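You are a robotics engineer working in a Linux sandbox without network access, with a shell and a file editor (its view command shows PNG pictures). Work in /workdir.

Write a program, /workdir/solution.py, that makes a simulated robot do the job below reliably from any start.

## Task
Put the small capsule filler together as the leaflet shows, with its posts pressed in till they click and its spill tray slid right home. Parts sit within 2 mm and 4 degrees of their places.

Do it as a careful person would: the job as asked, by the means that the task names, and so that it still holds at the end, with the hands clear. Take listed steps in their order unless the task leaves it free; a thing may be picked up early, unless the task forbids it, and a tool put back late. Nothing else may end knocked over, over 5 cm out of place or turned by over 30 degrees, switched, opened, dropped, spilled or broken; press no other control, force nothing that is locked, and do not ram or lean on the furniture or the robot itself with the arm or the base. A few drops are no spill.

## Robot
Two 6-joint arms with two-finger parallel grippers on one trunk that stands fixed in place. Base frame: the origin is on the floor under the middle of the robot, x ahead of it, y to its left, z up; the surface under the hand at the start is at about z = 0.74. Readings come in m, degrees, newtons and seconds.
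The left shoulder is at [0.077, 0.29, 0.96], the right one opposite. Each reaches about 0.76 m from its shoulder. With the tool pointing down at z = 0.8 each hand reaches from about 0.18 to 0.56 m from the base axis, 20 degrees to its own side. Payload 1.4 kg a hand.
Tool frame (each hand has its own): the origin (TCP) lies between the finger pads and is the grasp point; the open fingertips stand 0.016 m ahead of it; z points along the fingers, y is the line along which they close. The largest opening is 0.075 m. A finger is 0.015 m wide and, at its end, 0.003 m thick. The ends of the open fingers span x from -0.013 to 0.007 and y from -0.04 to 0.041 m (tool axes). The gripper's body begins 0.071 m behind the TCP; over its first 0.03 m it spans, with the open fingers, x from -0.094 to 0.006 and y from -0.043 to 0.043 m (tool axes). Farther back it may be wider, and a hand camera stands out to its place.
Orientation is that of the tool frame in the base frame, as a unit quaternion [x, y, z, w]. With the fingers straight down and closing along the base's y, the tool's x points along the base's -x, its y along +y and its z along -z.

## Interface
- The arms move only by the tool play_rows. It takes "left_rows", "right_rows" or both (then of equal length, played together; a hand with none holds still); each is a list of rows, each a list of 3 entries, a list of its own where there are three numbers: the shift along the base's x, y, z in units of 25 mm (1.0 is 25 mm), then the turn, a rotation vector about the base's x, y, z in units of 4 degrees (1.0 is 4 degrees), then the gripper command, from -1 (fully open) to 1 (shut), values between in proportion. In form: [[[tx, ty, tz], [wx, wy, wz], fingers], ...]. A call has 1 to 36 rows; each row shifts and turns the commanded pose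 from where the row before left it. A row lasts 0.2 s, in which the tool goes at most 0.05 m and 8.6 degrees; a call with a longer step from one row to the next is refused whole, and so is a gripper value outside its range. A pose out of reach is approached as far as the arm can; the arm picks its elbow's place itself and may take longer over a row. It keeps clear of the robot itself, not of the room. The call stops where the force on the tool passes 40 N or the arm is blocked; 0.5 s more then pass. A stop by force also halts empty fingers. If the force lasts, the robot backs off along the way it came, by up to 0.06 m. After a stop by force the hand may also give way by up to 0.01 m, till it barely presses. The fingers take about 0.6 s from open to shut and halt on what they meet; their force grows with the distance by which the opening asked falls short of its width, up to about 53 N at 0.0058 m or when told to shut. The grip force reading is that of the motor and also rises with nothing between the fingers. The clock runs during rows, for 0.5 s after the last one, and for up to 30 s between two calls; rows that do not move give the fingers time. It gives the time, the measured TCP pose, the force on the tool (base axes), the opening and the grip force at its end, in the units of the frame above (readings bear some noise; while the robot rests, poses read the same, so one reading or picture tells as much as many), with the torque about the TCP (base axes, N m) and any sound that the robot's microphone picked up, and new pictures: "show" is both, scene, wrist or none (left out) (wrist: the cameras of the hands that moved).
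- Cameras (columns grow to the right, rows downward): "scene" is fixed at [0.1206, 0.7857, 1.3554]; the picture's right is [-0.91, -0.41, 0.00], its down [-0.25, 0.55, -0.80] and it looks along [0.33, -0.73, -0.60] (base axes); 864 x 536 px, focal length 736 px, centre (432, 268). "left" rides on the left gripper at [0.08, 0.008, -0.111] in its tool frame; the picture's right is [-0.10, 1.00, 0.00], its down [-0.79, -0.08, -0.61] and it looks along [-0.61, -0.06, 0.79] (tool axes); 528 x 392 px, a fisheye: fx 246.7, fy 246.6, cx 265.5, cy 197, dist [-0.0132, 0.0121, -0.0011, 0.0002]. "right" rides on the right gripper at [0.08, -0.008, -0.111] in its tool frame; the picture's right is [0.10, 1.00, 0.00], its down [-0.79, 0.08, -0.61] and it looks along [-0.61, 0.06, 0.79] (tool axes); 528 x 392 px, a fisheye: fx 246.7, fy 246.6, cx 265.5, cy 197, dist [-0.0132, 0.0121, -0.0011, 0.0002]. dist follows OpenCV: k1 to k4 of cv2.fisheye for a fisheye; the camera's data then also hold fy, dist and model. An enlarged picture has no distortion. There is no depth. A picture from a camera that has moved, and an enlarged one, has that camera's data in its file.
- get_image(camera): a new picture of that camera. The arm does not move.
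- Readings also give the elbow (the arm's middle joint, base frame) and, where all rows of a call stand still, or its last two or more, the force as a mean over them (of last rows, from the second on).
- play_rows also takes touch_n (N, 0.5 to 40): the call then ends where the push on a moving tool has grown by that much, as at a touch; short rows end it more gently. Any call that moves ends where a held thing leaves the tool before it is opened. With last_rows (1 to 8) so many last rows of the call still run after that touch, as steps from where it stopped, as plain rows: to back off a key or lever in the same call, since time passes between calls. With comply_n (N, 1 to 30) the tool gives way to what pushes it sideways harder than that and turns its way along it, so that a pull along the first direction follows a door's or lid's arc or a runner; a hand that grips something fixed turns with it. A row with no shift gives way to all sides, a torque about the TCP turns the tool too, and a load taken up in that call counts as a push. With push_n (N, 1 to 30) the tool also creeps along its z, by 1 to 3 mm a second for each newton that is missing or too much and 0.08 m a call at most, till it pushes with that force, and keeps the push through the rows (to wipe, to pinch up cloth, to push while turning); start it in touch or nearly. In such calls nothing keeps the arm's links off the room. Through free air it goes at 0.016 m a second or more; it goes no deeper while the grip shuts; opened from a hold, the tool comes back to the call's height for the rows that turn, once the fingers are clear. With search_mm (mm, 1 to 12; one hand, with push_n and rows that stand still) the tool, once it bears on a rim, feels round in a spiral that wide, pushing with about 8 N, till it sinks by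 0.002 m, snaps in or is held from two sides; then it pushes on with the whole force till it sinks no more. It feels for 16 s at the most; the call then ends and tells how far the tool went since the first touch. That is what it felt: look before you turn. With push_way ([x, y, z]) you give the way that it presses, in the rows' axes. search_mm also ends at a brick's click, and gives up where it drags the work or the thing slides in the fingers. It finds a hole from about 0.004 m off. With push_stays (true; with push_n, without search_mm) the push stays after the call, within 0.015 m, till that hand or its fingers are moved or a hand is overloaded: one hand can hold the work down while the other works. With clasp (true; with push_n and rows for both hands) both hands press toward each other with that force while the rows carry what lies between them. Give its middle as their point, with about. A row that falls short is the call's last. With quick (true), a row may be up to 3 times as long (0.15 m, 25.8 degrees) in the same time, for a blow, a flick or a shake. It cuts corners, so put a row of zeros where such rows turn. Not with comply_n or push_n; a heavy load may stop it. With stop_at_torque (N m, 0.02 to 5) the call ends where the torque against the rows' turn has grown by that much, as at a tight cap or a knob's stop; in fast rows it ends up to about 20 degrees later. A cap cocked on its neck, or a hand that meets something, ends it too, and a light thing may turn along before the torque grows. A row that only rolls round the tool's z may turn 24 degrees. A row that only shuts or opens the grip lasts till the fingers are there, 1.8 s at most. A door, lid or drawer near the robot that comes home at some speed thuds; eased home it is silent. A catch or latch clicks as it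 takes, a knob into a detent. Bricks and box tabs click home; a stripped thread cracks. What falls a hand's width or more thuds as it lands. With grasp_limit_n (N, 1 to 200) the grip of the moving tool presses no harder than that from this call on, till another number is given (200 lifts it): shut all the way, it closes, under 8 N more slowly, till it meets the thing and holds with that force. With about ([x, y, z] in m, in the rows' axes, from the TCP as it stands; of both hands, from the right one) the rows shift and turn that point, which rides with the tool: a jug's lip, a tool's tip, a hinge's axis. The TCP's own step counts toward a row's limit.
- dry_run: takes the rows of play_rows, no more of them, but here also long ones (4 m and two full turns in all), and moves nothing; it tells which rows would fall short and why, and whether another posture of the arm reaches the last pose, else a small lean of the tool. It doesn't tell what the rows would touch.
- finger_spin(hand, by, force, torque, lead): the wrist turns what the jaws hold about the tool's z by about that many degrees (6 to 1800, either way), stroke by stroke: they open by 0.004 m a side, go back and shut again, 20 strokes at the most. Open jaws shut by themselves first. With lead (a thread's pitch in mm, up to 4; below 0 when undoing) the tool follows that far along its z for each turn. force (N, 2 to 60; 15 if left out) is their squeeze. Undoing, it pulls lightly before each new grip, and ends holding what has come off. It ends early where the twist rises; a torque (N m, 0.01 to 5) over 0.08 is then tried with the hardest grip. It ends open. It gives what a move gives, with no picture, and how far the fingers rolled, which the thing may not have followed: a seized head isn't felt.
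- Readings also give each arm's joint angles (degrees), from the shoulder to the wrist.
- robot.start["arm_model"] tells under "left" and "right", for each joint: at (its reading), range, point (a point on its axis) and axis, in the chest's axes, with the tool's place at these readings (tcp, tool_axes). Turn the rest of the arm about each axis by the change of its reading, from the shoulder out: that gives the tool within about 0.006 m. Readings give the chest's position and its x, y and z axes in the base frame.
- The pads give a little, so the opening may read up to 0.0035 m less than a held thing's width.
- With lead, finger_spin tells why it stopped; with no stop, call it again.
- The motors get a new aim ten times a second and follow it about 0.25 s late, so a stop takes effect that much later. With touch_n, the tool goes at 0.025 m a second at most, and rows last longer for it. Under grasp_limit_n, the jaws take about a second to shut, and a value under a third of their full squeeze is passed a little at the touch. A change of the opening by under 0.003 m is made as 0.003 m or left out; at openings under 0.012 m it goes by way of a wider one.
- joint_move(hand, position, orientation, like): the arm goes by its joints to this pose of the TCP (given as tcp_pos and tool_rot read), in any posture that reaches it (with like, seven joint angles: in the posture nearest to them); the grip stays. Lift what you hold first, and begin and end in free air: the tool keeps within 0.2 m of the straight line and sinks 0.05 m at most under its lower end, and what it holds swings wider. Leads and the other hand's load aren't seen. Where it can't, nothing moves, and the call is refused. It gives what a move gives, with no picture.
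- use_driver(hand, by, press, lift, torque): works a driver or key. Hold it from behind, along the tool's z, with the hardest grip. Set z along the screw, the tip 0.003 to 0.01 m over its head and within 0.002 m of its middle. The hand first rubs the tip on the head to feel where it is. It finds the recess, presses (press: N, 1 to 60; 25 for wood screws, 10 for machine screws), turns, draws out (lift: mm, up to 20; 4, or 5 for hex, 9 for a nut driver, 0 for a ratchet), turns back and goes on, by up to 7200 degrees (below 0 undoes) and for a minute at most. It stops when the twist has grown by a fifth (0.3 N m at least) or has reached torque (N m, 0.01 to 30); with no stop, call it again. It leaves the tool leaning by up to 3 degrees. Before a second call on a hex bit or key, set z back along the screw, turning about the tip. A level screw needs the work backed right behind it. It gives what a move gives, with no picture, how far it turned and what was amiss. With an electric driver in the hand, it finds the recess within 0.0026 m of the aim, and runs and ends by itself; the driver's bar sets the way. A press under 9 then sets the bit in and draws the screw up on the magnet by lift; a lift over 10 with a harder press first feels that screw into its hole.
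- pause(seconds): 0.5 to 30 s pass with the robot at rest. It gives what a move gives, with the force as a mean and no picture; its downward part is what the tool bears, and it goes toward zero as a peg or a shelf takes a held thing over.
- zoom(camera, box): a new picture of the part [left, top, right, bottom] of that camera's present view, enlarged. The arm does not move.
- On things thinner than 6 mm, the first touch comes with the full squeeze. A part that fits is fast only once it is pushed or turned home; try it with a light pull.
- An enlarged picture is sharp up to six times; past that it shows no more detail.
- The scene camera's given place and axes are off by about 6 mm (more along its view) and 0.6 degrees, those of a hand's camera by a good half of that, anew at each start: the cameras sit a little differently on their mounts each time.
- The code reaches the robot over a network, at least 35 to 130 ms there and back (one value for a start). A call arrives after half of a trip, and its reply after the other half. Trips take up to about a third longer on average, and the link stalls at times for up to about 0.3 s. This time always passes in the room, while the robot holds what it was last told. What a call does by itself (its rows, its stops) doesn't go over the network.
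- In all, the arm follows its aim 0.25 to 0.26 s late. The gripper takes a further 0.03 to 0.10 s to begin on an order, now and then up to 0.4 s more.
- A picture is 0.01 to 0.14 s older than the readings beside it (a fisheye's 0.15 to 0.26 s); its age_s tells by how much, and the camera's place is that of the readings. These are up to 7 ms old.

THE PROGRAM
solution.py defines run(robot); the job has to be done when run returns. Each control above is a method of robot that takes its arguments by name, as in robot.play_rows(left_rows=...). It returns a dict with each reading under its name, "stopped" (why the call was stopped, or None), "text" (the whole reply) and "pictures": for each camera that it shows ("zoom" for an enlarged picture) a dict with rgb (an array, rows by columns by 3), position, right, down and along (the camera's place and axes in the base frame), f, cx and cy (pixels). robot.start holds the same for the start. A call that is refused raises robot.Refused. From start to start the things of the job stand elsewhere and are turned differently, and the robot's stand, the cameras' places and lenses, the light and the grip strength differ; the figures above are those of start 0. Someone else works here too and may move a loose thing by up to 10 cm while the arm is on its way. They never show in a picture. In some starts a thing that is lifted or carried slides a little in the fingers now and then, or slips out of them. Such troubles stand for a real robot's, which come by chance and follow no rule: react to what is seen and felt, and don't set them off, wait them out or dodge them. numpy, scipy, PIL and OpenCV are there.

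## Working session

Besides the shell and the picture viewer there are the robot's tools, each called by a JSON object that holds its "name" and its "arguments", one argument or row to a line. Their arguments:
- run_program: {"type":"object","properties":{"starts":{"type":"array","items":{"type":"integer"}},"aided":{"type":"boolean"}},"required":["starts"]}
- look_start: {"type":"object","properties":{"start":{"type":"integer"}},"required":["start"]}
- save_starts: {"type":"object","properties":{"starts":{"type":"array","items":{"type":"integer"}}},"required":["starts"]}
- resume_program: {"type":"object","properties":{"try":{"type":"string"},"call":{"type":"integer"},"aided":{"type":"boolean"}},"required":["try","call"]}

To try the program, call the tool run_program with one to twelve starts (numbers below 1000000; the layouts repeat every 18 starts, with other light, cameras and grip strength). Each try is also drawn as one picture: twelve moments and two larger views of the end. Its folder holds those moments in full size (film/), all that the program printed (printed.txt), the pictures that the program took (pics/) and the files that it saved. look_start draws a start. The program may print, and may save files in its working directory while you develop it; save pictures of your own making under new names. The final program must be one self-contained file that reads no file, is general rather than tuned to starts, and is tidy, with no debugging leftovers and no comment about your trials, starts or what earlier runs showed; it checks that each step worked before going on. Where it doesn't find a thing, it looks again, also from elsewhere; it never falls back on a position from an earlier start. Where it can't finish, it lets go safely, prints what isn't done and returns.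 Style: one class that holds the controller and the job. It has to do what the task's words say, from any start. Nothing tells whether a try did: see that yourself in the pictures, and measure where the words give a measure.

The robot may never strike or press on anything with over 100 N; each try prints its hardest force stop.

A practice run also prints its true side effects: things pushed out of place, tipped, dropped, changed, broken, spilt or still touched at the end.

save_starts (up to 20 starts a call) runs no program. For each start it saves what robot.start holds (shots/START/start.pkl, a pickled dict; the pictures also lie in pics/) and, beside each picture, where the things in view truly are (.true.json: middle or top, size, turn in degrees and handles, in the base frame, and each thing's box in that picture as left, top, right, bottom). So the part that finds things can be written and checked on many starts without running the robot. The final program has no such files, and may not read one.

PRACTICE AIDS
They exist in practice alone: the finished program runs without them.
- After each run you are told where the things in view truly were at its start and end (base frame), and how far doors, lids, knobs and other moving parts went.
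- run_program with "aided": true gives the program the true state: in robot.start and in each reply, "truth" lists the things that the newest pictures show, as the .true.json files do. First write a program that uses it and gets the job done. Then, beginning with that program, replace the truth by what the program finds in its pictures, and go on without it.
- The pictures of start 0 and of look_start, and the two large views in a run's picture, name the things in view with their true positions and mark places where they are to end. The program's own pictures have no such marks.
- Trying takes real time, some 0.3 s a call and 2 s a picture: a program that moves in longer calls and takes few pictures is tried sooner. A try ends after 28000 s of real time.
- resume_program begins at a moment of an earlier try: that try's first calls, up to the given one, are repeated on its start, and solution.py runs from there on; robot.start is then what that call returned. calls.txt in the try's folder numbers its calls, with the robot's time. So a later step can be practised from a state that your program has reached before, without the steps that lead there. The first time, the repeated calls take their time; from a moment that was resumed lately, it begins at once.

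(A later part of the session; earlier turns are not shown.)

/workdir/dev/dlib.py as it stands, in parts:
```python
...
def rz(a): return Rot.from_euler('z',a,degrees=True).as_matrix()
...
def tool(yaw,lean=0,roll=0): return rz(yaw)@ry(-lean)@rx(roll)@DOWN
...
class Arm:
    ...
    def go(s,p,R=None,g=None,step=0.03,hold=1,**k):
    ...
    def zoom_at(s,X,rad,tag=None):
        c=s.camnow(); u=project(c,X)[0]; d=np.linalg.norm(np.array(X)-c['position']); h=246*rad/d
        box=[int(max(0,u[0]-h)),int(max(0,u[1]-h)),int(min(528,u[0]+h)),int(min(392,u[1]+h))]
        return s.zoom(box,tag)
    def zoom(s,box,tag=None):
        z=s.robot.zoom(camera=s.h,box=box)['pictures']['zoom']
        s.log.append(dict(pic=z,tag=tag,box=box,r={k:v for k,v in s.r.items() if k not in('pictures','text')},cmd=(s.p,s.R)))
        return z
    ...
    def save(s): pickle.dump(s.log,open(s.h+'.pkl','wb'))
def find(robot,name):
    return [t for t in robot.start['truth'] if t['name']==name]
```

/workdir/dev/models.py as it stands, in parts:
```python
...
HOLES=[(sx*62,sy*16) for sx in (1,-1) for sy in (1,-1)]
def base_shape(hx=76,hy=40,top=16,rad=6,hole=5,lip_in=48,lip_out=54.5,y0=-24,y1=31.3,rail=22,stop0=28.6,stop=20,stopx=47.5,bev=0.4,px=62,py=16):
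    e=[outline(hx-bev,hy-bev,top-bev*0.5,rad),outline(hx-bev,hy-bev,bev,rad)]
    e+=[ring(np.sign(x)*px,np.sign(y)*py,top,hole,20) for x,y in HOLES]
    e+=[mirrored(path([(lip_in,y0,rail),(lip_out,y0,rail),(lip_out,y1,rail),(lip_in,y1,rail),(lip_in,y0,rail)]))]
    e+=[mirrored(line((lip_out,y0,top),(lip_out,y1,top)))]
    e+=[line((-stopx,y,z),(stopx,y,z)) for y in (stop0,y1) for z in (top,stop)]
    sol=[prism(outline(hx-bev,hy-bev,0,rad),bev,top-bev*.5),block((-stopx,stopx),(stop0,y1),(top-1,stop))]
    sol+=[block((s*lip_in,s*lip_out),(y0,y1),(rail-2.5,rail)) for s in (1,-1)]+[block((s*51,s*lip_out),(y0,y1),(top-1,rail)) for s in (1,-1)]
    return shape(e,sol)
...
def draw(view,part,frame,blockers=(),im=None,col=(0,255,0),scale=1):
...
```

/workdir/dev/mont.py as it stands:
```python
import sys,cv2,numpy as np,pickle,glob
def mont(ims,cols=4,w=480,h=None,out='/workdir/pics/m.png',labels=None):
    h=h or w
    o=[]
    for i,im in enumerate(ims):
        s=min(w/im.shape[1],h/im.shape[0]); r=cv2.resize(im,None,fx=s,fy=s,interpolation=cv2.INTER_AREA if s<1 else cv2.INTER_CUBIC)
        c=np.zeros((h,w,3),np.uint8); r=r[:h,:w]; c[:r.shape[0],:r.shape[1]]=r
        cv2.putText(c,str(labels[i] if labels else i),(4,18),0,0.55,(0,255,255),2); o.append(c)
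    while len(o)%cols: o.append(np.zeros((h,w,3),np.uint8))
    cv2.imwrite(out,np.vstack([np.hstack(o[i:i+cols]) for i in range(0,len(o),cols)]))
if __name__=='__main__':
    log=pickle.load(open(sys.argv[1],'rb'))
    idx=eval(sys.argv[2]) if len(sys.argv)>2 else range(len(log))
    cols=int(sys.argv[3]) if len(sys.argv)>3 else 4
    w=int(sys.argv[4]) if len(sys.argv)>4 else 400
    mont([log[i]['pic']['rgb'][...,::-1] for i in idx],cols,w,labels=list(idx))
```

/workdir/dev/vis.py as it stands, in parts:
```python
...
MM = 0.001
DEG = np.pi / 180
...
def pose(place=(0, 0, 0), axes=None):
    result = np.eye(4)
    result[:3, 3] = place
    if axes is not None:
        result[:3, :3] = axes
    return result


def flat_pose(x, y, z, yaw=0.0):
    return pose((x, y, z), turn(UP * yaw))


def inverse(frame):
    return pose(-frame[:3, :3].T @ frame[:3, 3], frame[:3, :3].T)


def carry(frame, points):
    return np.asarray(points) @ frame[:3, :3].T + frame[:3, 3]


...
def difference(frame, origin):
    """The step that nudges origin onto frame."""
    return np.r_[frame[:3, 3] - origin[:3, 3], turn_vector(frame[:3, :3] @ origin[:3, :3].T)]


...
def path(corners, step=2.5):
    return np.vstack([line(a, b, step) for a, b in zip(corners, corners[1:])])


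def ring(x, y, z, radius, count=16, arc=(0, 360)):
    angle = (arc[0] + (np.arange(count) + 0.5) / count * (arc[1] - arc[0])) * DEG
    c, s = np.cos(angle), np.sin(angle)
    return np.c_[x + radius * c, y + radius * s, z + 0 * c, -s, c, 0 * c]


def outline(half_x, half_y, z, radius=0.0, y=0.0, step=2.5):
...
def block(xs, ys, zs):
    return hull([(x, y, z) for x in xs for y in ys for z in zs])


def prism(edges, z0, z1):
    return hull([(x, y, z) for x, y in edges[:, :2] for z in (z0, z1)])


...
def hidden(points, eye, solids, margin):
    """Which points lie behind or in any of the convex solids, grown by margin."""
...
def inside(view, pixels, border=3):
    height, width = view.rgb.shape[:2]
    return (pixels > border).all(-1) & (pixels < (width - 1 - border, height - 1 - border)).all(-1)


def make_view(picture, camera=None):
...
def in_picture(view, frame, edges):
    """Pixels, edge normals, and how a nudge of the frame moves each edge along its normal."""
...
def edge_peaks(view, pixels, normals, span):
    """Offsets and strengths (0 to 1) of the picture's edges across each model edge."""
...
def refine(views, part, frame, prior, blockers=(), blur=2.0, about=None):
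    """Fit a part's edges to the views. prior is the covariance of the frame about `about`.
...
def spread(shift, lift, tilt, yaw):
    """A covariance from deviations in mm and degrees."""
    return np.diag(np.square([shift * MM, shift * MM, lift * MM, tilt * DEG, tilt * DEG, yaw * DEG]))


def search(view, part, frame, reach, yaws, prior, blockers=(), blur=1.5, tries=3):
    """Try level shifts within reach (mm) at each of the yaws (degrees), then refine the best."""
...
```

View /workdir/pics/m2.png

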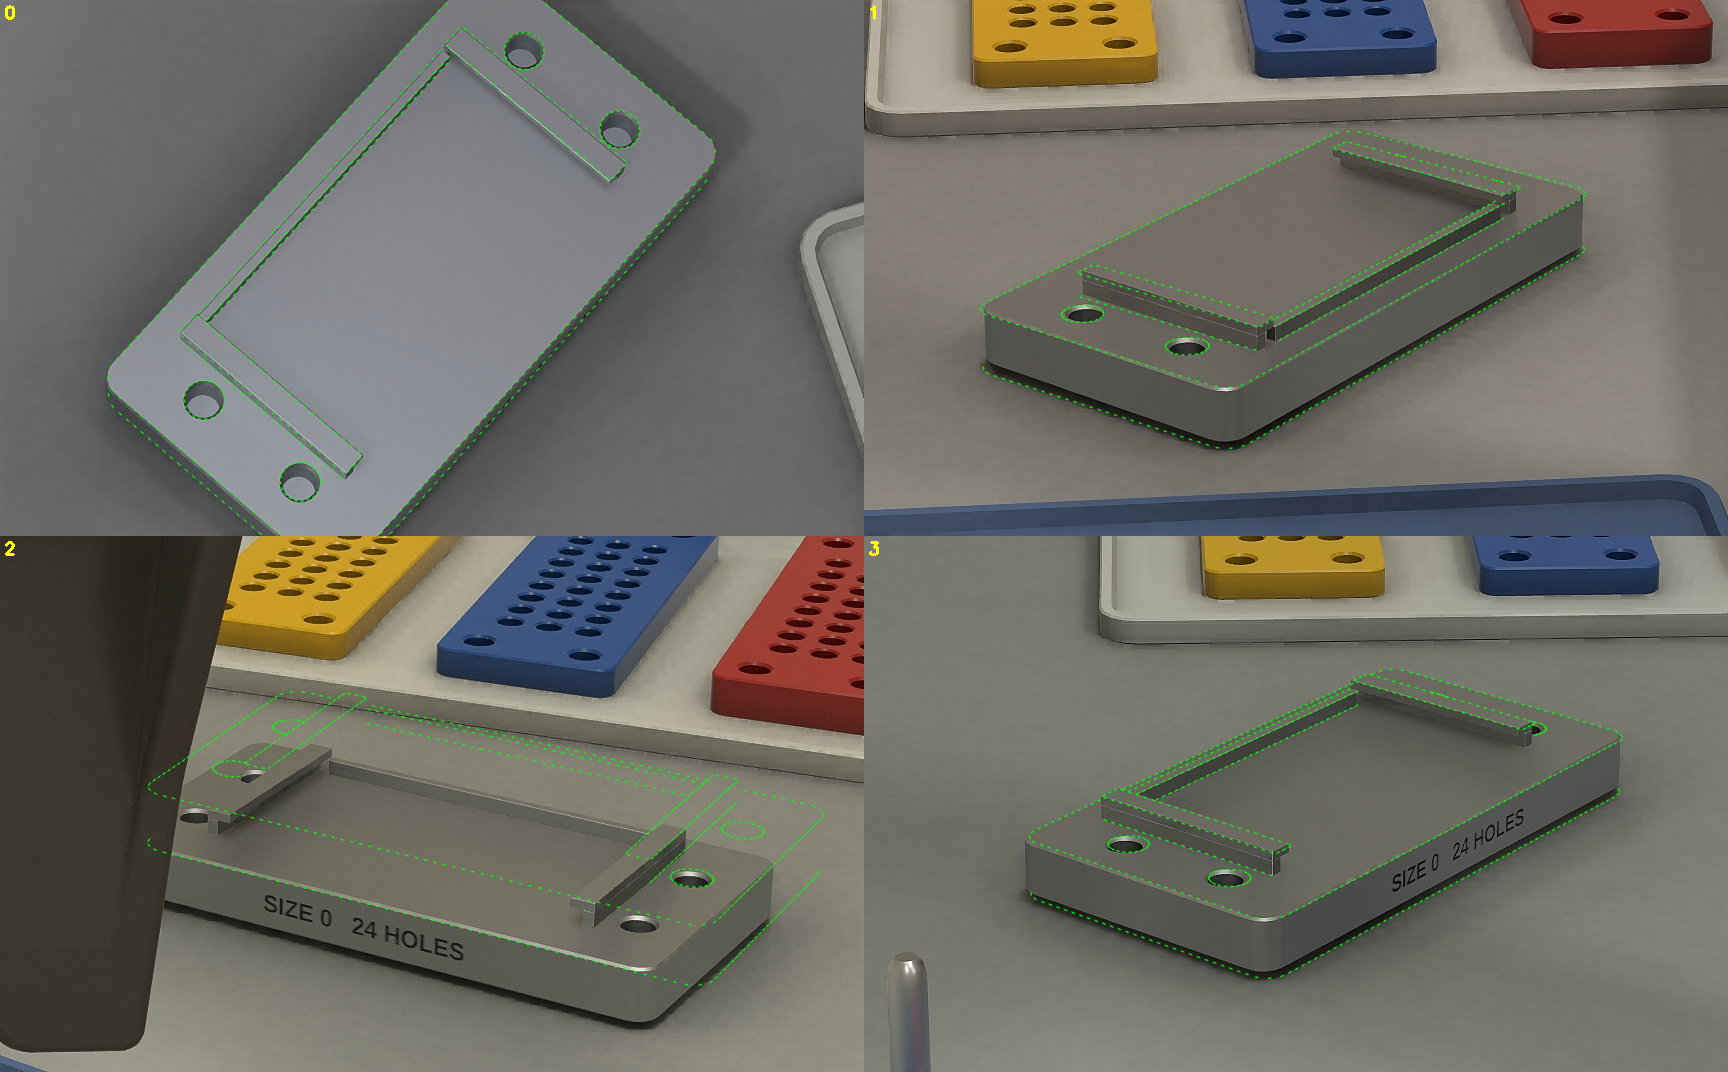

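View /workdir/pics/m.png

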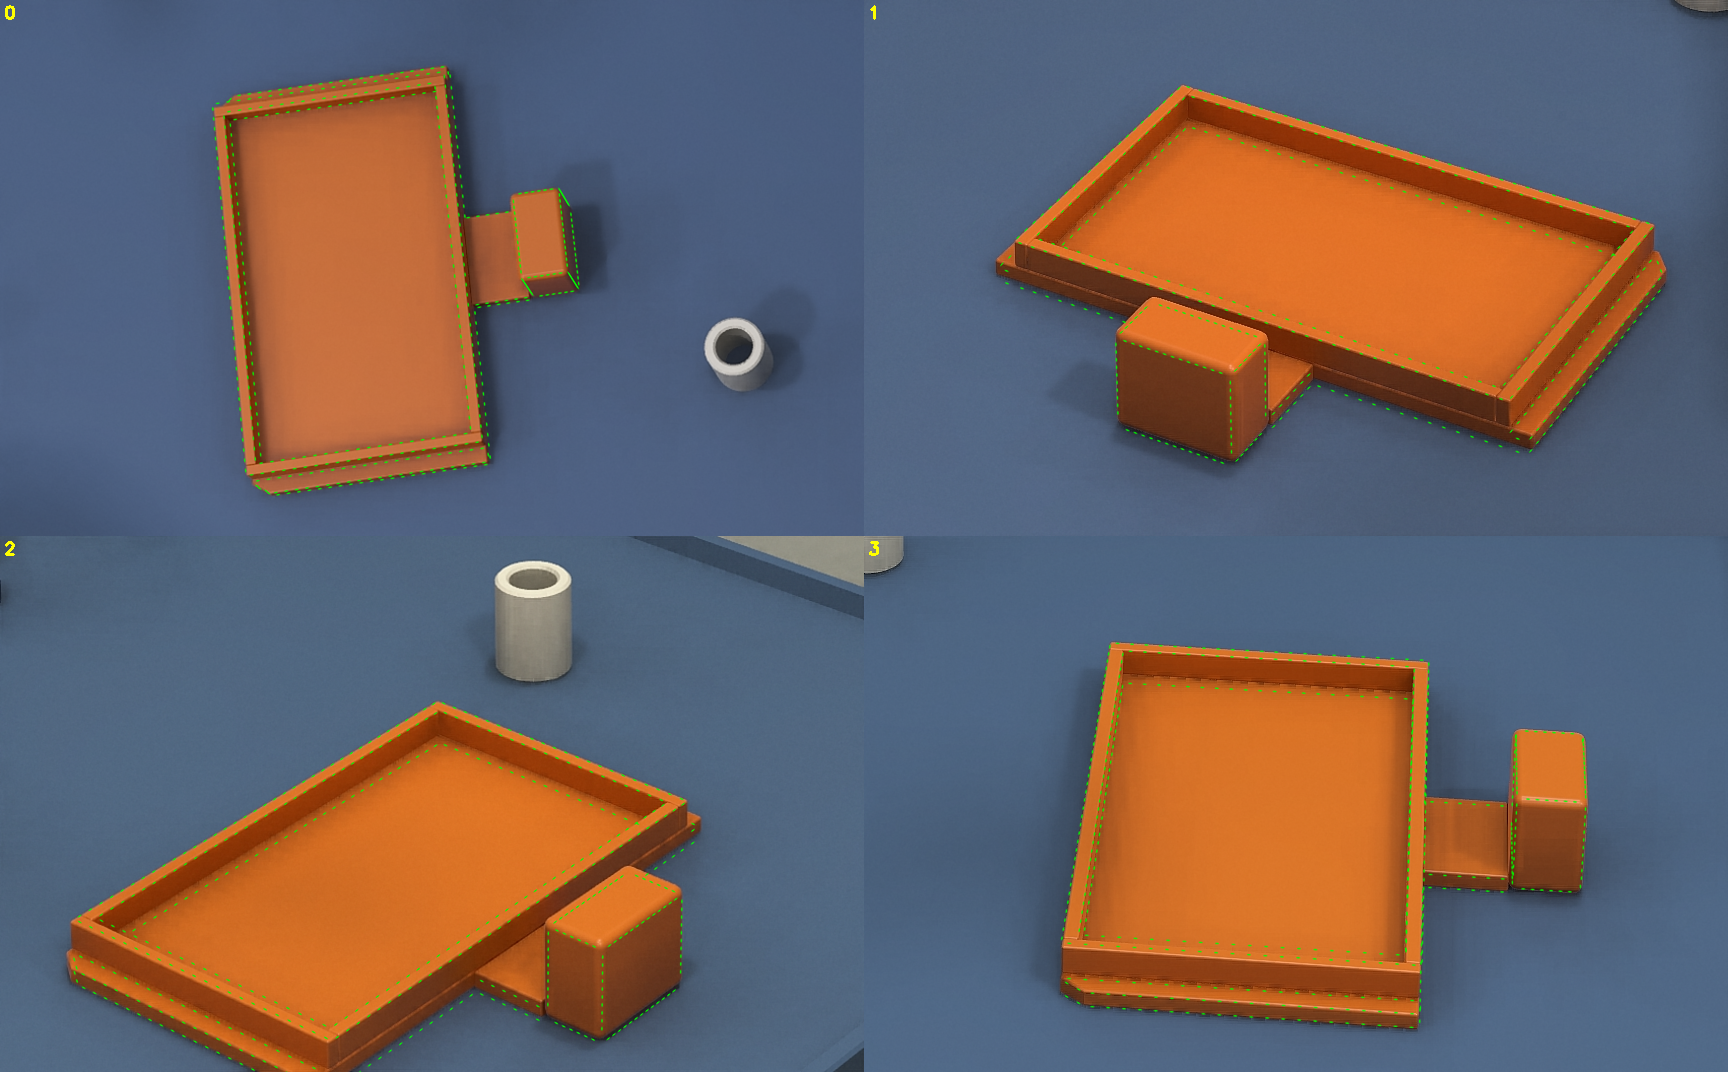

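```bash
cd /workdir; cat > solution.py <<'E'
import sys; sys.path.insert(0,'/workdir/dev')
from dlib import *
import time,json
def run(robot):
    L=Arm(robot,'left');R=Arm(robot,'right')
    tr=robot.start['truth']; json.dump(tr,open('truth.json','w'))
    R.go([0.3,-0.3,0.98],tool(0))
    def view(A,t,yaw,z,fw,rad,lean=0,tag=None):
        c=np.array(t['centre']); sh=np.array([0.06,0.3 if A is L else -0.3]); a=np.degrees(np.arctan2(*(c[:2]-sh)[::-1]))+yaw
        p=np.r_[c[:2]+rz(a)[:2,0]*fw,z]
        A.go([A.p[0],A.p[1],max(A.p[2],0.86)]); A.go([p[0],p[1],max(z,0.86)],tool(a,lean),hold=0); A.go(p,hold=2)
        A.zoom_at(c,rad,t)
    b=find(robot,'filler base')[0]
    for yaw,z,fw,lean in((0,0.85,0.02,0),(60,0.83,0.01,0),(-60,0.83,0.01,0),(0,0.82,-0.03,20)): view(L,b,yaw,z,fw,0.09,lean)
    L.go([0.33,0.2,0.9],tool(0))
    for g in (-1,-0.5,0,0.5,0.8,1):
        L.go(L.p,None,g,hold=5); L.zoom([150,130,380,300],'fingers')
    L.g=-1
    b=find(robot,'spill tray')[0]
    for yaw,z,fw,lean in((0,0.83,0.03,0),(70,0.83,0.02,0),(-70,0.83,0.02,0),(0,0.83,-0.03,20)): view(L,b,yaw,z,fw,0.07,lean)
    for b in find(robot,'guide post')[1:3]:
        view(L,b,0,0.85,-0.02,0.045,15)
    for b in find(robot,'spacer')[:2]:
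        view(L,b,0,0.85,0.0,0.02,10)
    L.go([0.3,0.3,0.95],tool(0))
    for n in ('narrow body plate','narrow middle plate','narrow capping plate','narrow tamper'):
        b=find(robot,n)[0]
        for yaw,z,fw,lean in((0,0.83,0.02,0),(60,0.83,0.0,0),(-20,0.82,-0.03,20)): view(R,b,yaw,z,fw,0.085 if 'plate' in n else 0.06,lean)
    R.go([0.36,-0.08,0.9],tool(0))
    for g in (-1,-0.5,0,0.5,0.8,1):
        R.go(R.p,None,g,hold=5); R.zoom([150,130,380,300],'fingers')
    L.save();R.save()
E
```

```text
(no output)
```

{"name": "run_program", "arguments": {
  "starts": [0,2,10,12,13],
  "aided": true
}}

```text
start 0: the program ran to its end; ended at 155 s after 124 calls; force stops 0; side effects: none; picture: runs/008_start0/film.png
truly, at the start (base frame, m): filler base middle [0.363, 0.0, 0.751], turned 171.0 degrees; spill tray middle [0.31, 0.252, 0.753], turned -77.0 degrees; spacer middle [0.505, 0.239, 0.753], turned -165.0 degrees; spacer middle [0.457, 0.407, 0.753], turned -67.0 degrees; spacer middle [0.362, 0.369, 0.753], turned 67.0 degrees; spacer middle [0.352, 0.151, 0.753], turned -156.0 degrees; narrow body plate middle [0.366, -0.209, 0.748], turned -93.0 degrees; narrow middle plate middle [0.448, -0.214, 0.748], turned -93.0 degrees; narrow capping plate middle [0.285, -0.205, 0.75], turned -93.0 degrees; narrow tamper middle [0.359, -0.333, 0.761], turned -3.0 degrees; guide post middle [0.436, 0.367, 0.777], turned -77.0 degrees; guide post middle [0.448, 0.313, 0.777], turned -77.0 degrees; guide post middle [0.461, 0.258, 0.777], turned -77.0 degrees; guide post middle [0.473, 0.203, 0.777], turned -77.0 degrees; post tray middle [0.372, 0.266, 0.747], turned -77.0 degrees; plate tray middle [0.364, -0.245, 0.744], turned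 -93.0 degrees
truly, at the end (base frame, m): filler base middle [0.363, 0.0, 0.751], turned 171.0 degrees; spill tray middle [0.31, 0.252, 0.753], turned -77.0 degrees; spacer middle [0.505, 0.239, 0.753], turned -165.0 degrees; spacer middle [0.457, 0.407, 0.753], turned -67.0 degrees; spacer middle [0.362, 0.369, 0.753], turned 67.0 degrees; spacer middle [0.352, 0.151, 0.753], turned -156.0 degrees; narrow body plate middle [0.366, -0.209, 0.748], turned -93.0 degrees; narrow middle plate middle [0.448, -0.214, 0.748], turned -93.0 degrees; narrow capping plate middle [0.285, -0.205, 0.75], turned -93.0 degrees; narrow tamper middle [0.359, -0.333, 0.761], turned -3.0 degrees; guide post middle [0.436, 0.367, 0.777], turned -77.0 degrees; guide post middle [0.448, 0.313, 0.777], turned -77.0 degrees; guide post middle [0.461, 0.258, 0.777], turned -77.0 degrees; guide post middle [0.473, 0.203, 0.777], turned -77.0 degrees; post tray middle [0.372, 0.266, 0.747], turned -77.0 degrees; plate tray middle [0.364, -0.245, 0.744], turned -93.0 degrees

start 2: the program ran to its end; ended at 156 s after 124 calls; force stops 0; side effects: none; picture: runs/008_start2/film.png
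truly, at the start (base frame, m): filler base middle [0.401, 0.092, 0.751], turned -139.0 degrees; spill tray middle [0.28, 0.333, 0.753], turned -85.0 degrees; spacer middle [0.296, 0.458, 0.753], turned 110.0 degrees; spacer middle [0.358, 0.286, 0.753], turned 12.0 degrees; spacer middle [0.478, 0.259, 0.753], turned 32.0 degrees; spacer middle [0.262, 0.41, 0.753], turned 160.0 degrees; narrow body plate middle [0.345, -0.213, 0.748], turned -91.0 degrees; narrow middle plate middle [0.427, -0.215, 0.748], turned -91.0 degrees; narrow capping plate middle [0.263, -0.211, 0.75], turned -91.0 degrees; narrow tamper middle [0.421, -0.359, 0.761], turned -94.0 degrees; guide post middle [0.421, 0.429, 0.777], turned -85.0 degrees; guide post middle [0.425, 0.373, 0.777], turned -85.0 degrees; guide post middle [0.43, 0.317, 0.777], turned -85.0 degrees; guide post middle [0.435, 0.261, 0.777], turned -85.0 degrees; plate tray middle [0.344, -0.249, 0.744], turned -91.0 degrees; post tray middle [0.343, 0.338, 0.747], turned -85.0 degrees
truly, at the end (base frame, m): filler base middle [0.401, 0.092, 0.751], turned -139.0 degrees; spill tray middle [0.28, 0.333, 0.753], turned -85.0 degrees; spacer middle [0.296, 0.458, 0.753], turned 110.0 degrees; spacer middle [0.358, 0.286, 0.753], turned 12.0 degrees; spacer middle [0.478, 0.259, 0.753], turned 32.0 degrees; spacer middle [0.262, 0.41, 0.753], turned 160.0 degrees; narrow body plate middle [0.345, -0.213, 0.748], turned -91.0 degrees; narrow middle plate middle [0.427, -0.215, 0.748], turned -91.0 degrees; narrow capping plate middle [0.244, -0.281, 0.75], turned -91.0 degrees; narrow tamper middle [0.421, -0.359, 0.761], turned -94.0 degrees; guide post middle [0.421, 0.429, 0.777], turned -85.0 degrees; guide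 post middle [0.425, 0.373, 0.777], turned -85.0 degrees; guide post middle [0.43, 0.317, 0.777], turned -85.0 degrees; guide post middle [0.435, 0.261, 0.777], turned -85.0 degrees; post tray middle [0.343, 0.338, 0.747], turned -85.0 degrees; plate tray middle [0.344, -0.249, 0.744], turned -91.0 degrees

start 10: the program ran to its end; ended at 154 s after 124 calls; force stops 0; side effects: none; picture: runs/008_start10/film.png
truly, at the start (base frame, m): filler base middle [0.42, 0.036, 0.751], turned -38.0 degrees; spill tray middle [0.358, 0.338, 0.753], turned 13.0 degrees; spacer middle [0.341, 0.254, 0.753], turned 42.0 degrees; spacer middle [0.329, 0.173, 0.749], turned -118.0 degrees; spacer middle [0.296, 0.462, 0.753], turned 25.0 degrees; spacer middle [0.335, 0.456, 0.753], turned 34.0 degrees; narrow body plate middle [0.342, -0.201, 0.748], turned -70.0 degrees; narrow middle plate middle [0.419, -0.173, 0.748], turned -70.0 degrees; narrow capping plate middle [0.265, -0.229, 0.75], turned -70.0 degrees; narrow tamper middle [0.377, -0.341, 0.761], turned 65.0 degrees; guide post middle [0.456, 0.432, 0.777], turned -86.0 degrees; guide post middle [0.46, 0.376, 0.777], turned -86.0 degrees; guide post middle [0.463, 0.321, 0.777], turned -86.0 degrees; guide post middle [0.467, 0.265, 0.777], turned -86.0 degrees; plate tray middle [0.355, -0.235, 0.744], turned -70.0 degrees; post tray middle [0.377, 0.343, 0.747], turned -86.0 degrees
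truly, at the end (base frame, m): filler base middle [0.42, 0.036, 0.751], turned -38.0 degrees; spill tray middle [0.39, 0.296, 0.753], turned 16.0 degrees; spacer middle [0.341, 0.254, 0.753], turned 42.0 degrees; spacer middle [0.329, 0.173, 0.749], turned -118.0 degrees; spacer middle [0.296, 0.462, 0.753], turned 25.0 degrees; spacer middle [0.335, 0.456, 0.753], turned 34.0 degrees; narrow body plate middle [0.342, -0.201, 0.748], turned -70.0 degrees; narrow middle plate middle [0.419, -0.173, 0.748], turned -70.0 degrees; narrow capping plate middle [0.265, -0.229, 0.75], turned -70.0 degrees; narrow tamper middle [0.369, -0.344, 0.761], turned 65.0 degrees; guide post middle [0.456, 0.432, 0.777], turned -86.0 degrees; guide post middle [0.46, 0.376, 0.777], turned -86.0 degrees; guide post middle [0.463, 0.321, 0.777], turned -86.0 degrees; guide post middle [0.467, 0.265, 0.777], turned -86.0 degrees; plate tray middle [0.355, -0.235, 0.744], turned -70.0 degrees; post tray middle [0.377, 0.343, 0.747], turned -86.0 degrees

start 12: the program ran to its end; ended at 165 s after 124 calls; force stops 0; side effects: none; picture: runs/008_start12/film.png
truly, at the start (base frame, m): filler base middle [0.337, 0.049, 0.751], turned 56.0 degrees; spill tray middle [0.308, 0.359, 0.753], turned 155.0 degrees; spacer middle [0.46, 0.351, 0.753], turned 3.0 degrees; spacer middle [0.492, 0.249, 0.753], turned -111.0 degrees; spacer middle [0.417, 0.259, 0.753], turned -146.0 degrees; spacer middle [0.236, 0.252, 0.753], turned 169.0 degrees; narrow body plate middle [0.342, -0.177, 0.748], turned -81.0 degrees; narrow middle plate middle [0.423, -0.165, 0.748], turned -81.0 degrees; narrow capping plate middle [0.261, -0.19, 0.75], turned -81.0 degrees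; narrow tamper middle [0.331, -0.3, 0.761], turned -3.0 degrees; guide post middle [0.424, 0.403, 0.777], turned -81.0 degrees; guide post middle [0.433, 0.348, 0.777], turned -81.0 degrees; guide post middle [0.441, 0.293, 0.777], turned -81.0 degrees; guide post middle [0.45, 0.237, 0.777], turned -81.0 degrees; plate tray middle [0.348, -0.213, 0.744], turned -81.0 degrees; post tray middle [0.353, 0.307, 0.747], turned -81.0 degrees
truly, at the end (base frame, m): filler base middle [0.337, 0.049, 0.751], turned 56.0 degrees; spill tray middle [0.308, 0.359, 0.753], turned 155.0 degrees; spacer middle [0.46, 0.351, 0.753], turned 3.0 degrees; spacer middle [0.492, 0.249, 0.753], turned -111.0 degrees; spacer middle [0.417, 0.259, 0.753], turned -146.0 degrees; spacer middle [0.236, 0.252, 0.753], turned 169.0 degrees; narrow body plate middle [0.342, -0.177, 0.748], turned -81.0 degrees; narrow middle plate middle [0.423, -0.165, 0.748], turned -81.0 degrees; narrow capping plate middle [0.261, -0.19, 0.75], turned -81.0 degrees; narrow tamper middle [0.331, -0.3, 0.761], turned -3.0 degrees; guide post middle [0.424, 0.403, 0.777], turned -81.0 degrees; guide post middle [0.433, 0.348, 0.777], turned -81.0 degrees; guide post middle [0.441, 0.293, 0.777], turned -81.0 degrees; guide post middle [0.45, 0.237, 0.777], turned -81.0 degrees; plate tray middle [0.348, -0.213, 0.744], turned -81.0 degrees; post tray middle [0.353, 0.307, 0.747], turned -81.0 degrees

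start 13: the program ran to its end; ended at 155 s after 124 calls; force stops 0; side effects: none; picture: runs/008_start13/film.png
truly, at the start (base frame, m): filler base middle [0.378, 0.051, 0.751], turned 178.0 degrees; spill tray middle [0.369, 0.337, 0.753], turned -97.0 degrees; spacer middle [0.373, 0.444, 0.753], turned 137.0 degrees; spacer middle [0.544, 0.228, 0.753], turned 54.0 degrees; spacer middle [0.404, 0.254, 0.753], turned 134.0 degrees; spacer middle [0.46, 0.364, 0.753], turned -17.0 degrees; narrow body plate middle [0.43, -0.168, 0.748], turned -82.0 degrees; narrow middle plate middle [0.511, -0.156, 0.748], turned -82.0 degrees; narrow capping plate middle [0.349, -0.18, 0.75], turned -82.0 degrees; narrow tamper middle [0.448, -0.291, 0.761], turned 8.0 degrees; guide post middle [0.525, 0.403, 0.777], turned -97.0 degrees; guide post middle [0.519, 0.348, 0.777], turned -97.0 degrees; guide post middle [0.512, 0.292, 0.777], turned -97.0 degrees; guide post middle [0.506, 0.237, 0.777], turned -97.0 degrees; plate tray middle [0.435, -0.204, 0.744], turned -82.0 degrees; post tray middle [0.431, 0.33, 0.747], turned -97.0 degrees
truly, at the end (base frame, m): filler base middle [0.378, 0.051, 0.751], turned 178.0 degrees; spill tray middle [0.369, 0.337, 0.753], turned -97.0 degrees; spacer middle [0.373, 0.444, 0.753], turned 137.0 degrees; spacer middle [0.544, 0.228, 0.753], turned 54.0 degrees; spacer middle [0.404, 0.254, 0.753], turned 134.0 degrees; spacer middle [0.46, 0.364, 0.753], turned -17.0 degrees; narrow body plate middle [0.43, -0.168, 0.748], turned -82.0 degrees; narrow middle plate middle [0.511, -0.156, 0.748], turned -82.0 degrees; narrow capping plate middle [0.349, -0.18, 0.75], turned -82.0 degrees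; narrow tamper middle [0.448, -0.291, 0.761], turned 8.0 degrees; guide post middle [0.525, 0.403, 0.777], turned -97.0 degrees; guide post middle [0.519, 0.348, 0.777], turned -97.0 degrees; guide post middle [0.512, 0.292, 0.777], turned -97.0 degrees; guide post middle [0.506, 0.237, 0.777], turned -97.0 degrees; plate tray middle [0.435, -0.204, 0.744], turned -82.0 degrees; post tray middle [0.431, 0.33, 0.747], turned -97.0 degrees
```

```bash
cd /workdir; python3 dev/mont.py runs/008_start10/left.pkl "[0,1,3,4,10,11,13,14,15,16,17,7]" 4 440
```

```text
(no output)
```

View /workdir/pics/m.png

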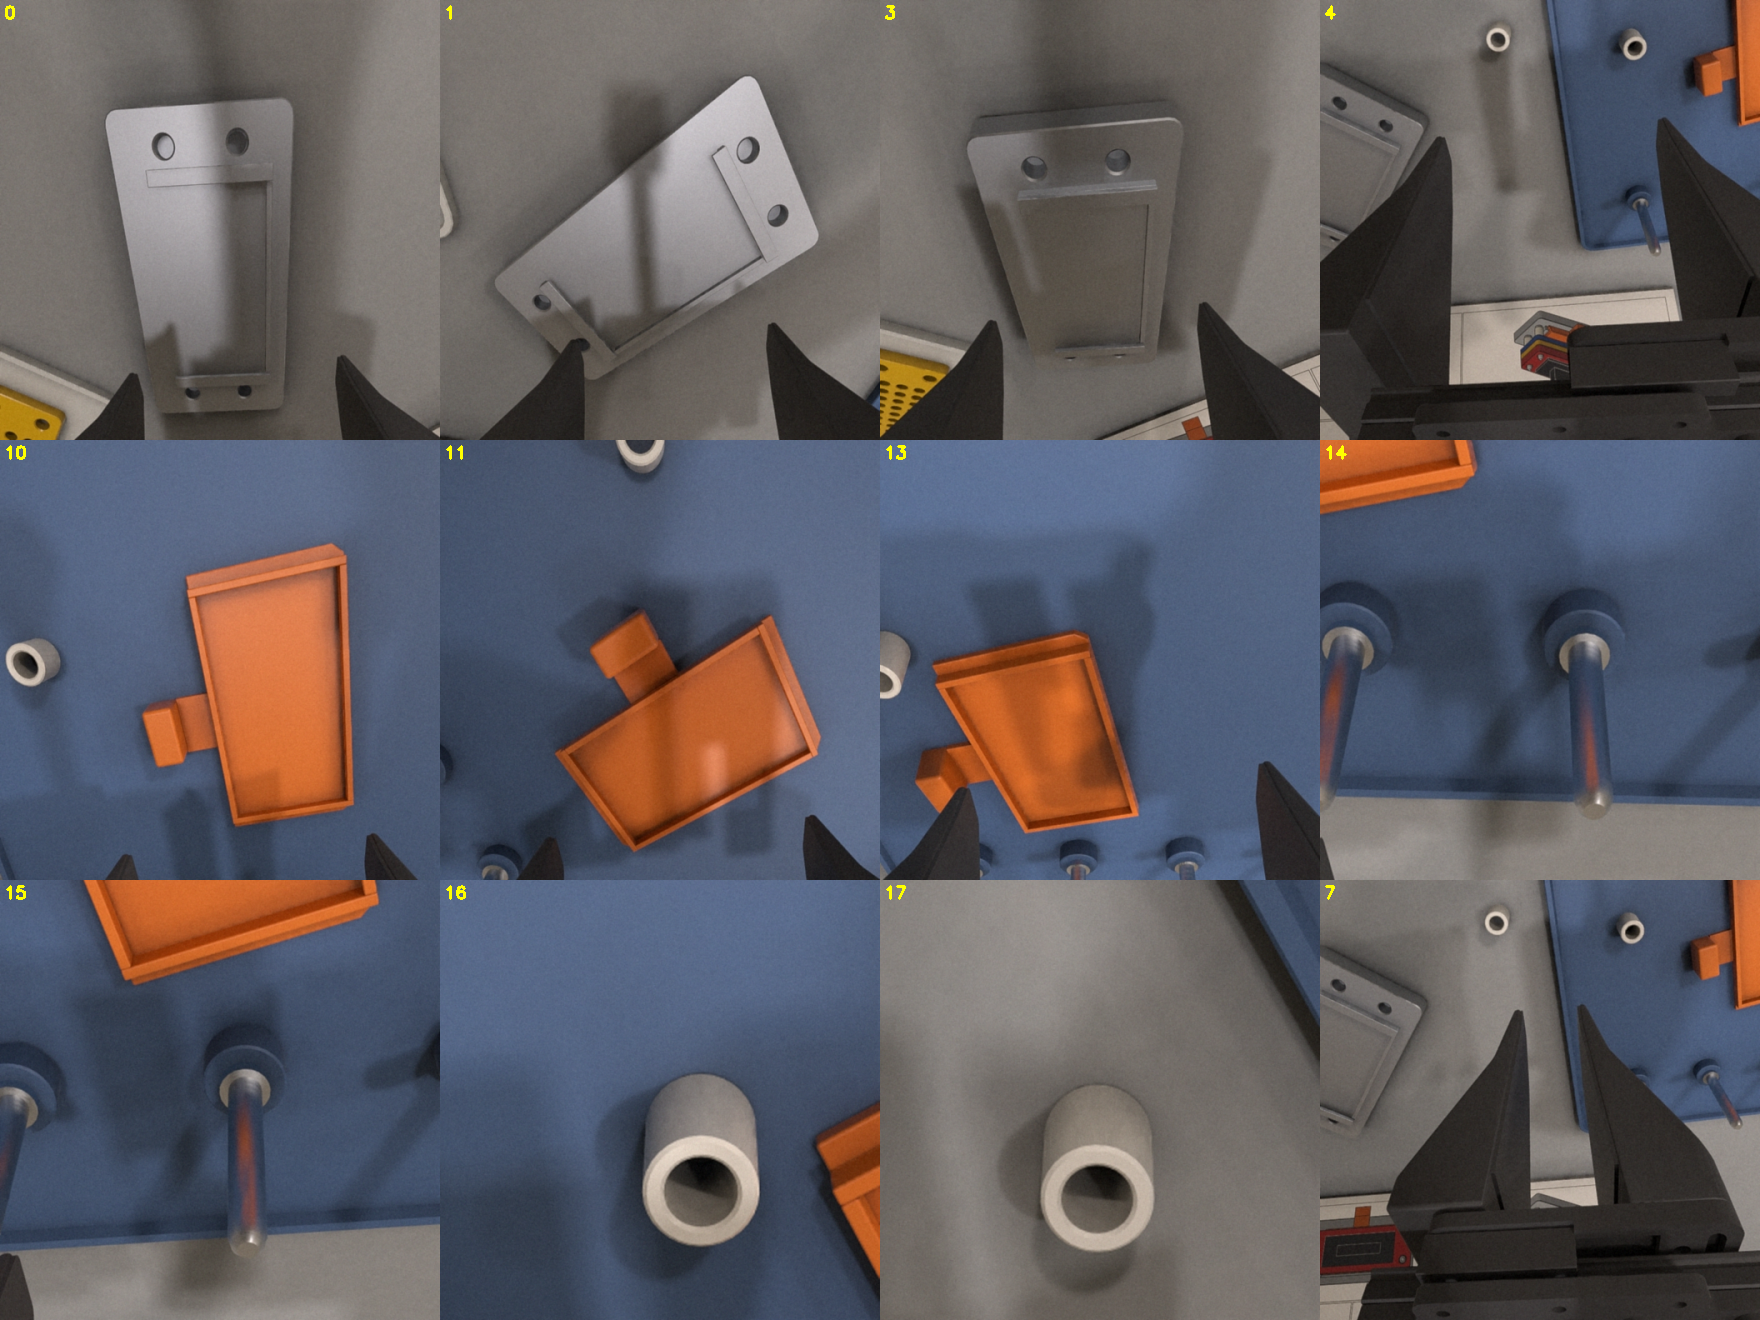

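```bash
cd /workdir; python3 - <<'E'
import re
s=open('dev/models.py').read()
s=s.replace("stopx=47.5,bev=0.4,px=62,py=16):","stopx=47.5,bev=0.4,px=62,py=16,foot=2):").replace("e=[outline(hx-bev,hy-bev,top-bev*0.5,rad),outline(hx-bev,hy-bev,bev,rad)]\n    e+=[ring(np.sign(x)*px,np.sign(y)*py,top,hole,20)","e=[outline(hx-bev,hy-bev,top-bev*0.5,rad),outline(hx-bev,hy-bev,foot,rad)]\n    e+=[ring(np.sign(x)*px,np.sign(y)*py,top,hole,20)").replace("sol=[prism(outline(hx-bev,hy-bev,0,rad),bev,top-bev*.5),block((-stopx","sol=[prism(outline(hx-bev,hy-bev,0,rad),foot,top-bev*.5),block((-stopx")
open('dev/models.py','w').write(s)
E
cat > dev/geo2.py <<'E'
import sys; sys.path.insert(0,'/workdir/dev')
from models import *
import pickle,time,inspect,glob
from mont import mont
np.set_printoptions(precision=2,suppress=True,linewidth=200)
parts={'filler base':(base_shape,(0,0,-.011),{},('px','rail','bev')),'spill tray':(spill_shape,(0,.013,-.009),{},('fx','kt')),
 'narrow body plate':(plate_shape,(0,0,-.0045),{},('px','top')),'narrow middle plate':(plate_shape,(0,0,-.0045),{},('px','top')),'narrow capping plate':(plate_shape,(0,0,-.006),{'top':12},('px','top')),
 'narrow tamper':(tamper_shape,(0,0,-.017),{},('hx','top')),'spacer':(spacer_shape,(0,0,-.009),{},('r','b'))}
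name=sys.argv[1]; fn,off,par0,fixed=parts[name]
par={k:float(v.default) for k,v in inspect.signature(fn).parameters.items()}; par.update(par0)
if len(sys.argv)>2: par.update(eval(sys.argv[2]))
part=fn(**par); D=[]
for d in sorted(glob.glob('/workdir/runs/008_*')):
    for h in ('left','right'):
        for e in pickle.load(open(f'{d}/{h}.pkl','rb')):
            t=e['tag']
            if isinstance(t,dict) and t['name']==name:
                v=make_view(e['pic']);F=flat_pose(*t['centre'],t['yaw']*DEG)@pose(off)
                fit=search(v,part,F,24,[-6,-4,-2,0,2,4,6],spread(20,10,4,4),blur=2,tries=5)
                fit=refine([v],part,fit.frame,spread(20,10,4,4),blur=1.5)
                print(d[-7:],round(fit.score,2),fit.count,difference(fit.frame,F)/[MM,MM,MM,DEG,DEG,DEG]); v.maps.clear()
                D.append([v,fit.frame,fit.score])
for d in sorted(glob.glob('/workdir/runs/005_*')):
    for e in pickle.load(open(f'{d}/scene.pkl','rb')):
        t=e['truth']
        if t['name']==name:
            v=make_view(e['pic']);F=flat_pose(*t['centre'],t['yaw']*DEG)@pose(off)
            fit=search(v,part,F,36,[-1,0,1],spread(20,20,1,2),blur=1.5); v.maps.clear(); print('scene',round(fit.score,2)); D.append([v,fit.frame,fit.score])
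med=np.median([d[2] for d in D]); A=D; D=[d for d in D if d[2]>0.8*med]
keys=[k for k in par if k not in fixed]
for it,w in enumerate([0.6,0.6,0.4,0.4,0.3,0.3,0.2,0.2]):
    part=fn(**par); dE=[]
    for k in keys:
        p2=fn(**{**par,k:par[k]+1e-5}); dE.append((p2.edges[:,:3]-part.edges[:,:3])/1e-5 if len(p2.edges)==len(part.edges) else 0*part.edges[:,:3])
    dE=np.array(dE); H=np.eye(len(keys))*4; g=np.zeros(len(keys))
    for d in D:
        v=d[0]; f=refine([v],part,d[1],spread(20,10,4,4),blur=0.6); d[1]=F=f.frame; d[2]=f.score
        ok=~hidden(part.edges[:,:3],carry(inverse(F),v.camera[:3,3]),part.solids,-0.15*MM)
        px,n,J=in_picture(v,F,part.edges); ok&=inside(v,px); px,n,J=px[ok],n[ok],J[ok]
        Jg=np.einsum('kni,ni->nk',dE[:,ok]@F[:3,:3].T,J[:,:3]); sig=max(.7,w*MM*np.median(np.linalg.norm(J[:,:3],axis=1)))
        pl,st=edge_peaks(v,px,n,int(3*sig+2)); b=st*np.exp(-.5*(pl/sig)**2); tot=b.sum(1); wt=tot/(tot+.15)/sig**2; r=(b*pl).sum(1)/(tot+1e-12)
        Hp=J.T@(J*wt[:,None])+np.linalg.inv(spread(20,10,2,4)); Hpg=J.T@(Jg*wt[:,None]); S=np.linalg.solve(Hp,Hpg).T
        H+=Jg.T@(Jg*wt[:,None])-S@Hpg; g+=Jg.T@(wt*r)-S@(J.T@(wt*r))
    x=np.linalg.solve(H,g)*1.5
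    for k,dx in zip(keys,x): par[k]+=dx
print({k:round(float(v),2) for k,v in par.items()},np.mean([d[2] for d in D]))
part=fn(**par)
mont([draw(d[0],part,d[1]) for d in A[:12]],4,500,labels=[round(d[2],2) for d in A])
E
python3 dev/geo2.py 'filler base'
```

```text
_start0 0.61 490 [ 5.01 11.12  6.33  1.45  0.26 -5.12]
_start0 0.61 524 [-0.85 11.13  3.78  2.7   0.39 -4.76]
_start0 0.43 530 [ 8.53  5.09  5.83  1.81 -0.03 -5.27]
_start0 0.44 561 [ 5.76 11.21  0.97  3.02 -0.43 -4.04]
start10 0.56 486 [ 1.33 -8.97  3.93 -1.33 -2.47 -0.72]
start10 0.56 526 [-1.86 -6.34  1.78  0.3  -3.68 -0.46]
start10 0.5 527 [  2.85 -13.34   5.04  -1.58  -1.87  -0.96]
start10 0.35 500 [-1.07 -4.07  6.99  2.92  0.53  0.83]
start12 0.55 530 [ -0.8  -12.1    2.52  -3.63  -1.06   3.38]
start12 0.55 544 [ 1.21 -5.46  4.46 -3.07 -1.44  3.72]
start12 0.57 514 [ -4.48 -14.32   3.21  -3.06  -0.11   3.49]
start12 0.24 526 [  7.67 -11.06  -0.75  -3.78  -4.14   4.75]
start13 0.58 486 [-1.28 12.59  9.35  1.77  2.28 -2.82]
start13 0.62 524 [-3.24  7.68  5.84  2.86  1.98 -2.37]
start13 0.38 528 [ 5.8   9.46  2.43 -4.54  2.82 -2.88]
start13 0.39 561 [-0.59 13.3  -0.67  2.87  2.16 -1.86]
_start2 0.51 530 [-8.42  5.08  2.68 -0.94  2.16  4.27]
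_start2 0.56 510 [-3.84  5.16  2.53 -1.15  2.02  4.64]
_start2 0.5 468 [-6.7   9.71 -0.41 -2.28  2.02  4.08]
_start2 0.38 525 [-4.91  7.71 -4.08 -2.59  2.87  3.45]
scene 0.61
scene 0.25
scene 0.56
scene 0.49
scene 0.51
{'hx': 76.01, 'hy': 40.24, 'top': 15.73, 'rad': 6.24, 'hole': 5.01, 'lip_in': 47.67, 'lip_out': 54.15, 'y0': -23.91, 'y1': 30.87, 'rail': 22.0, 'stop0': 28.66, 'stop': 19.46, 'stopx': 47.5, 'bev': 0.4, 'px': 62.0, 'py': 16.08, 'foot': 1.52} 0.5762605129300767
```

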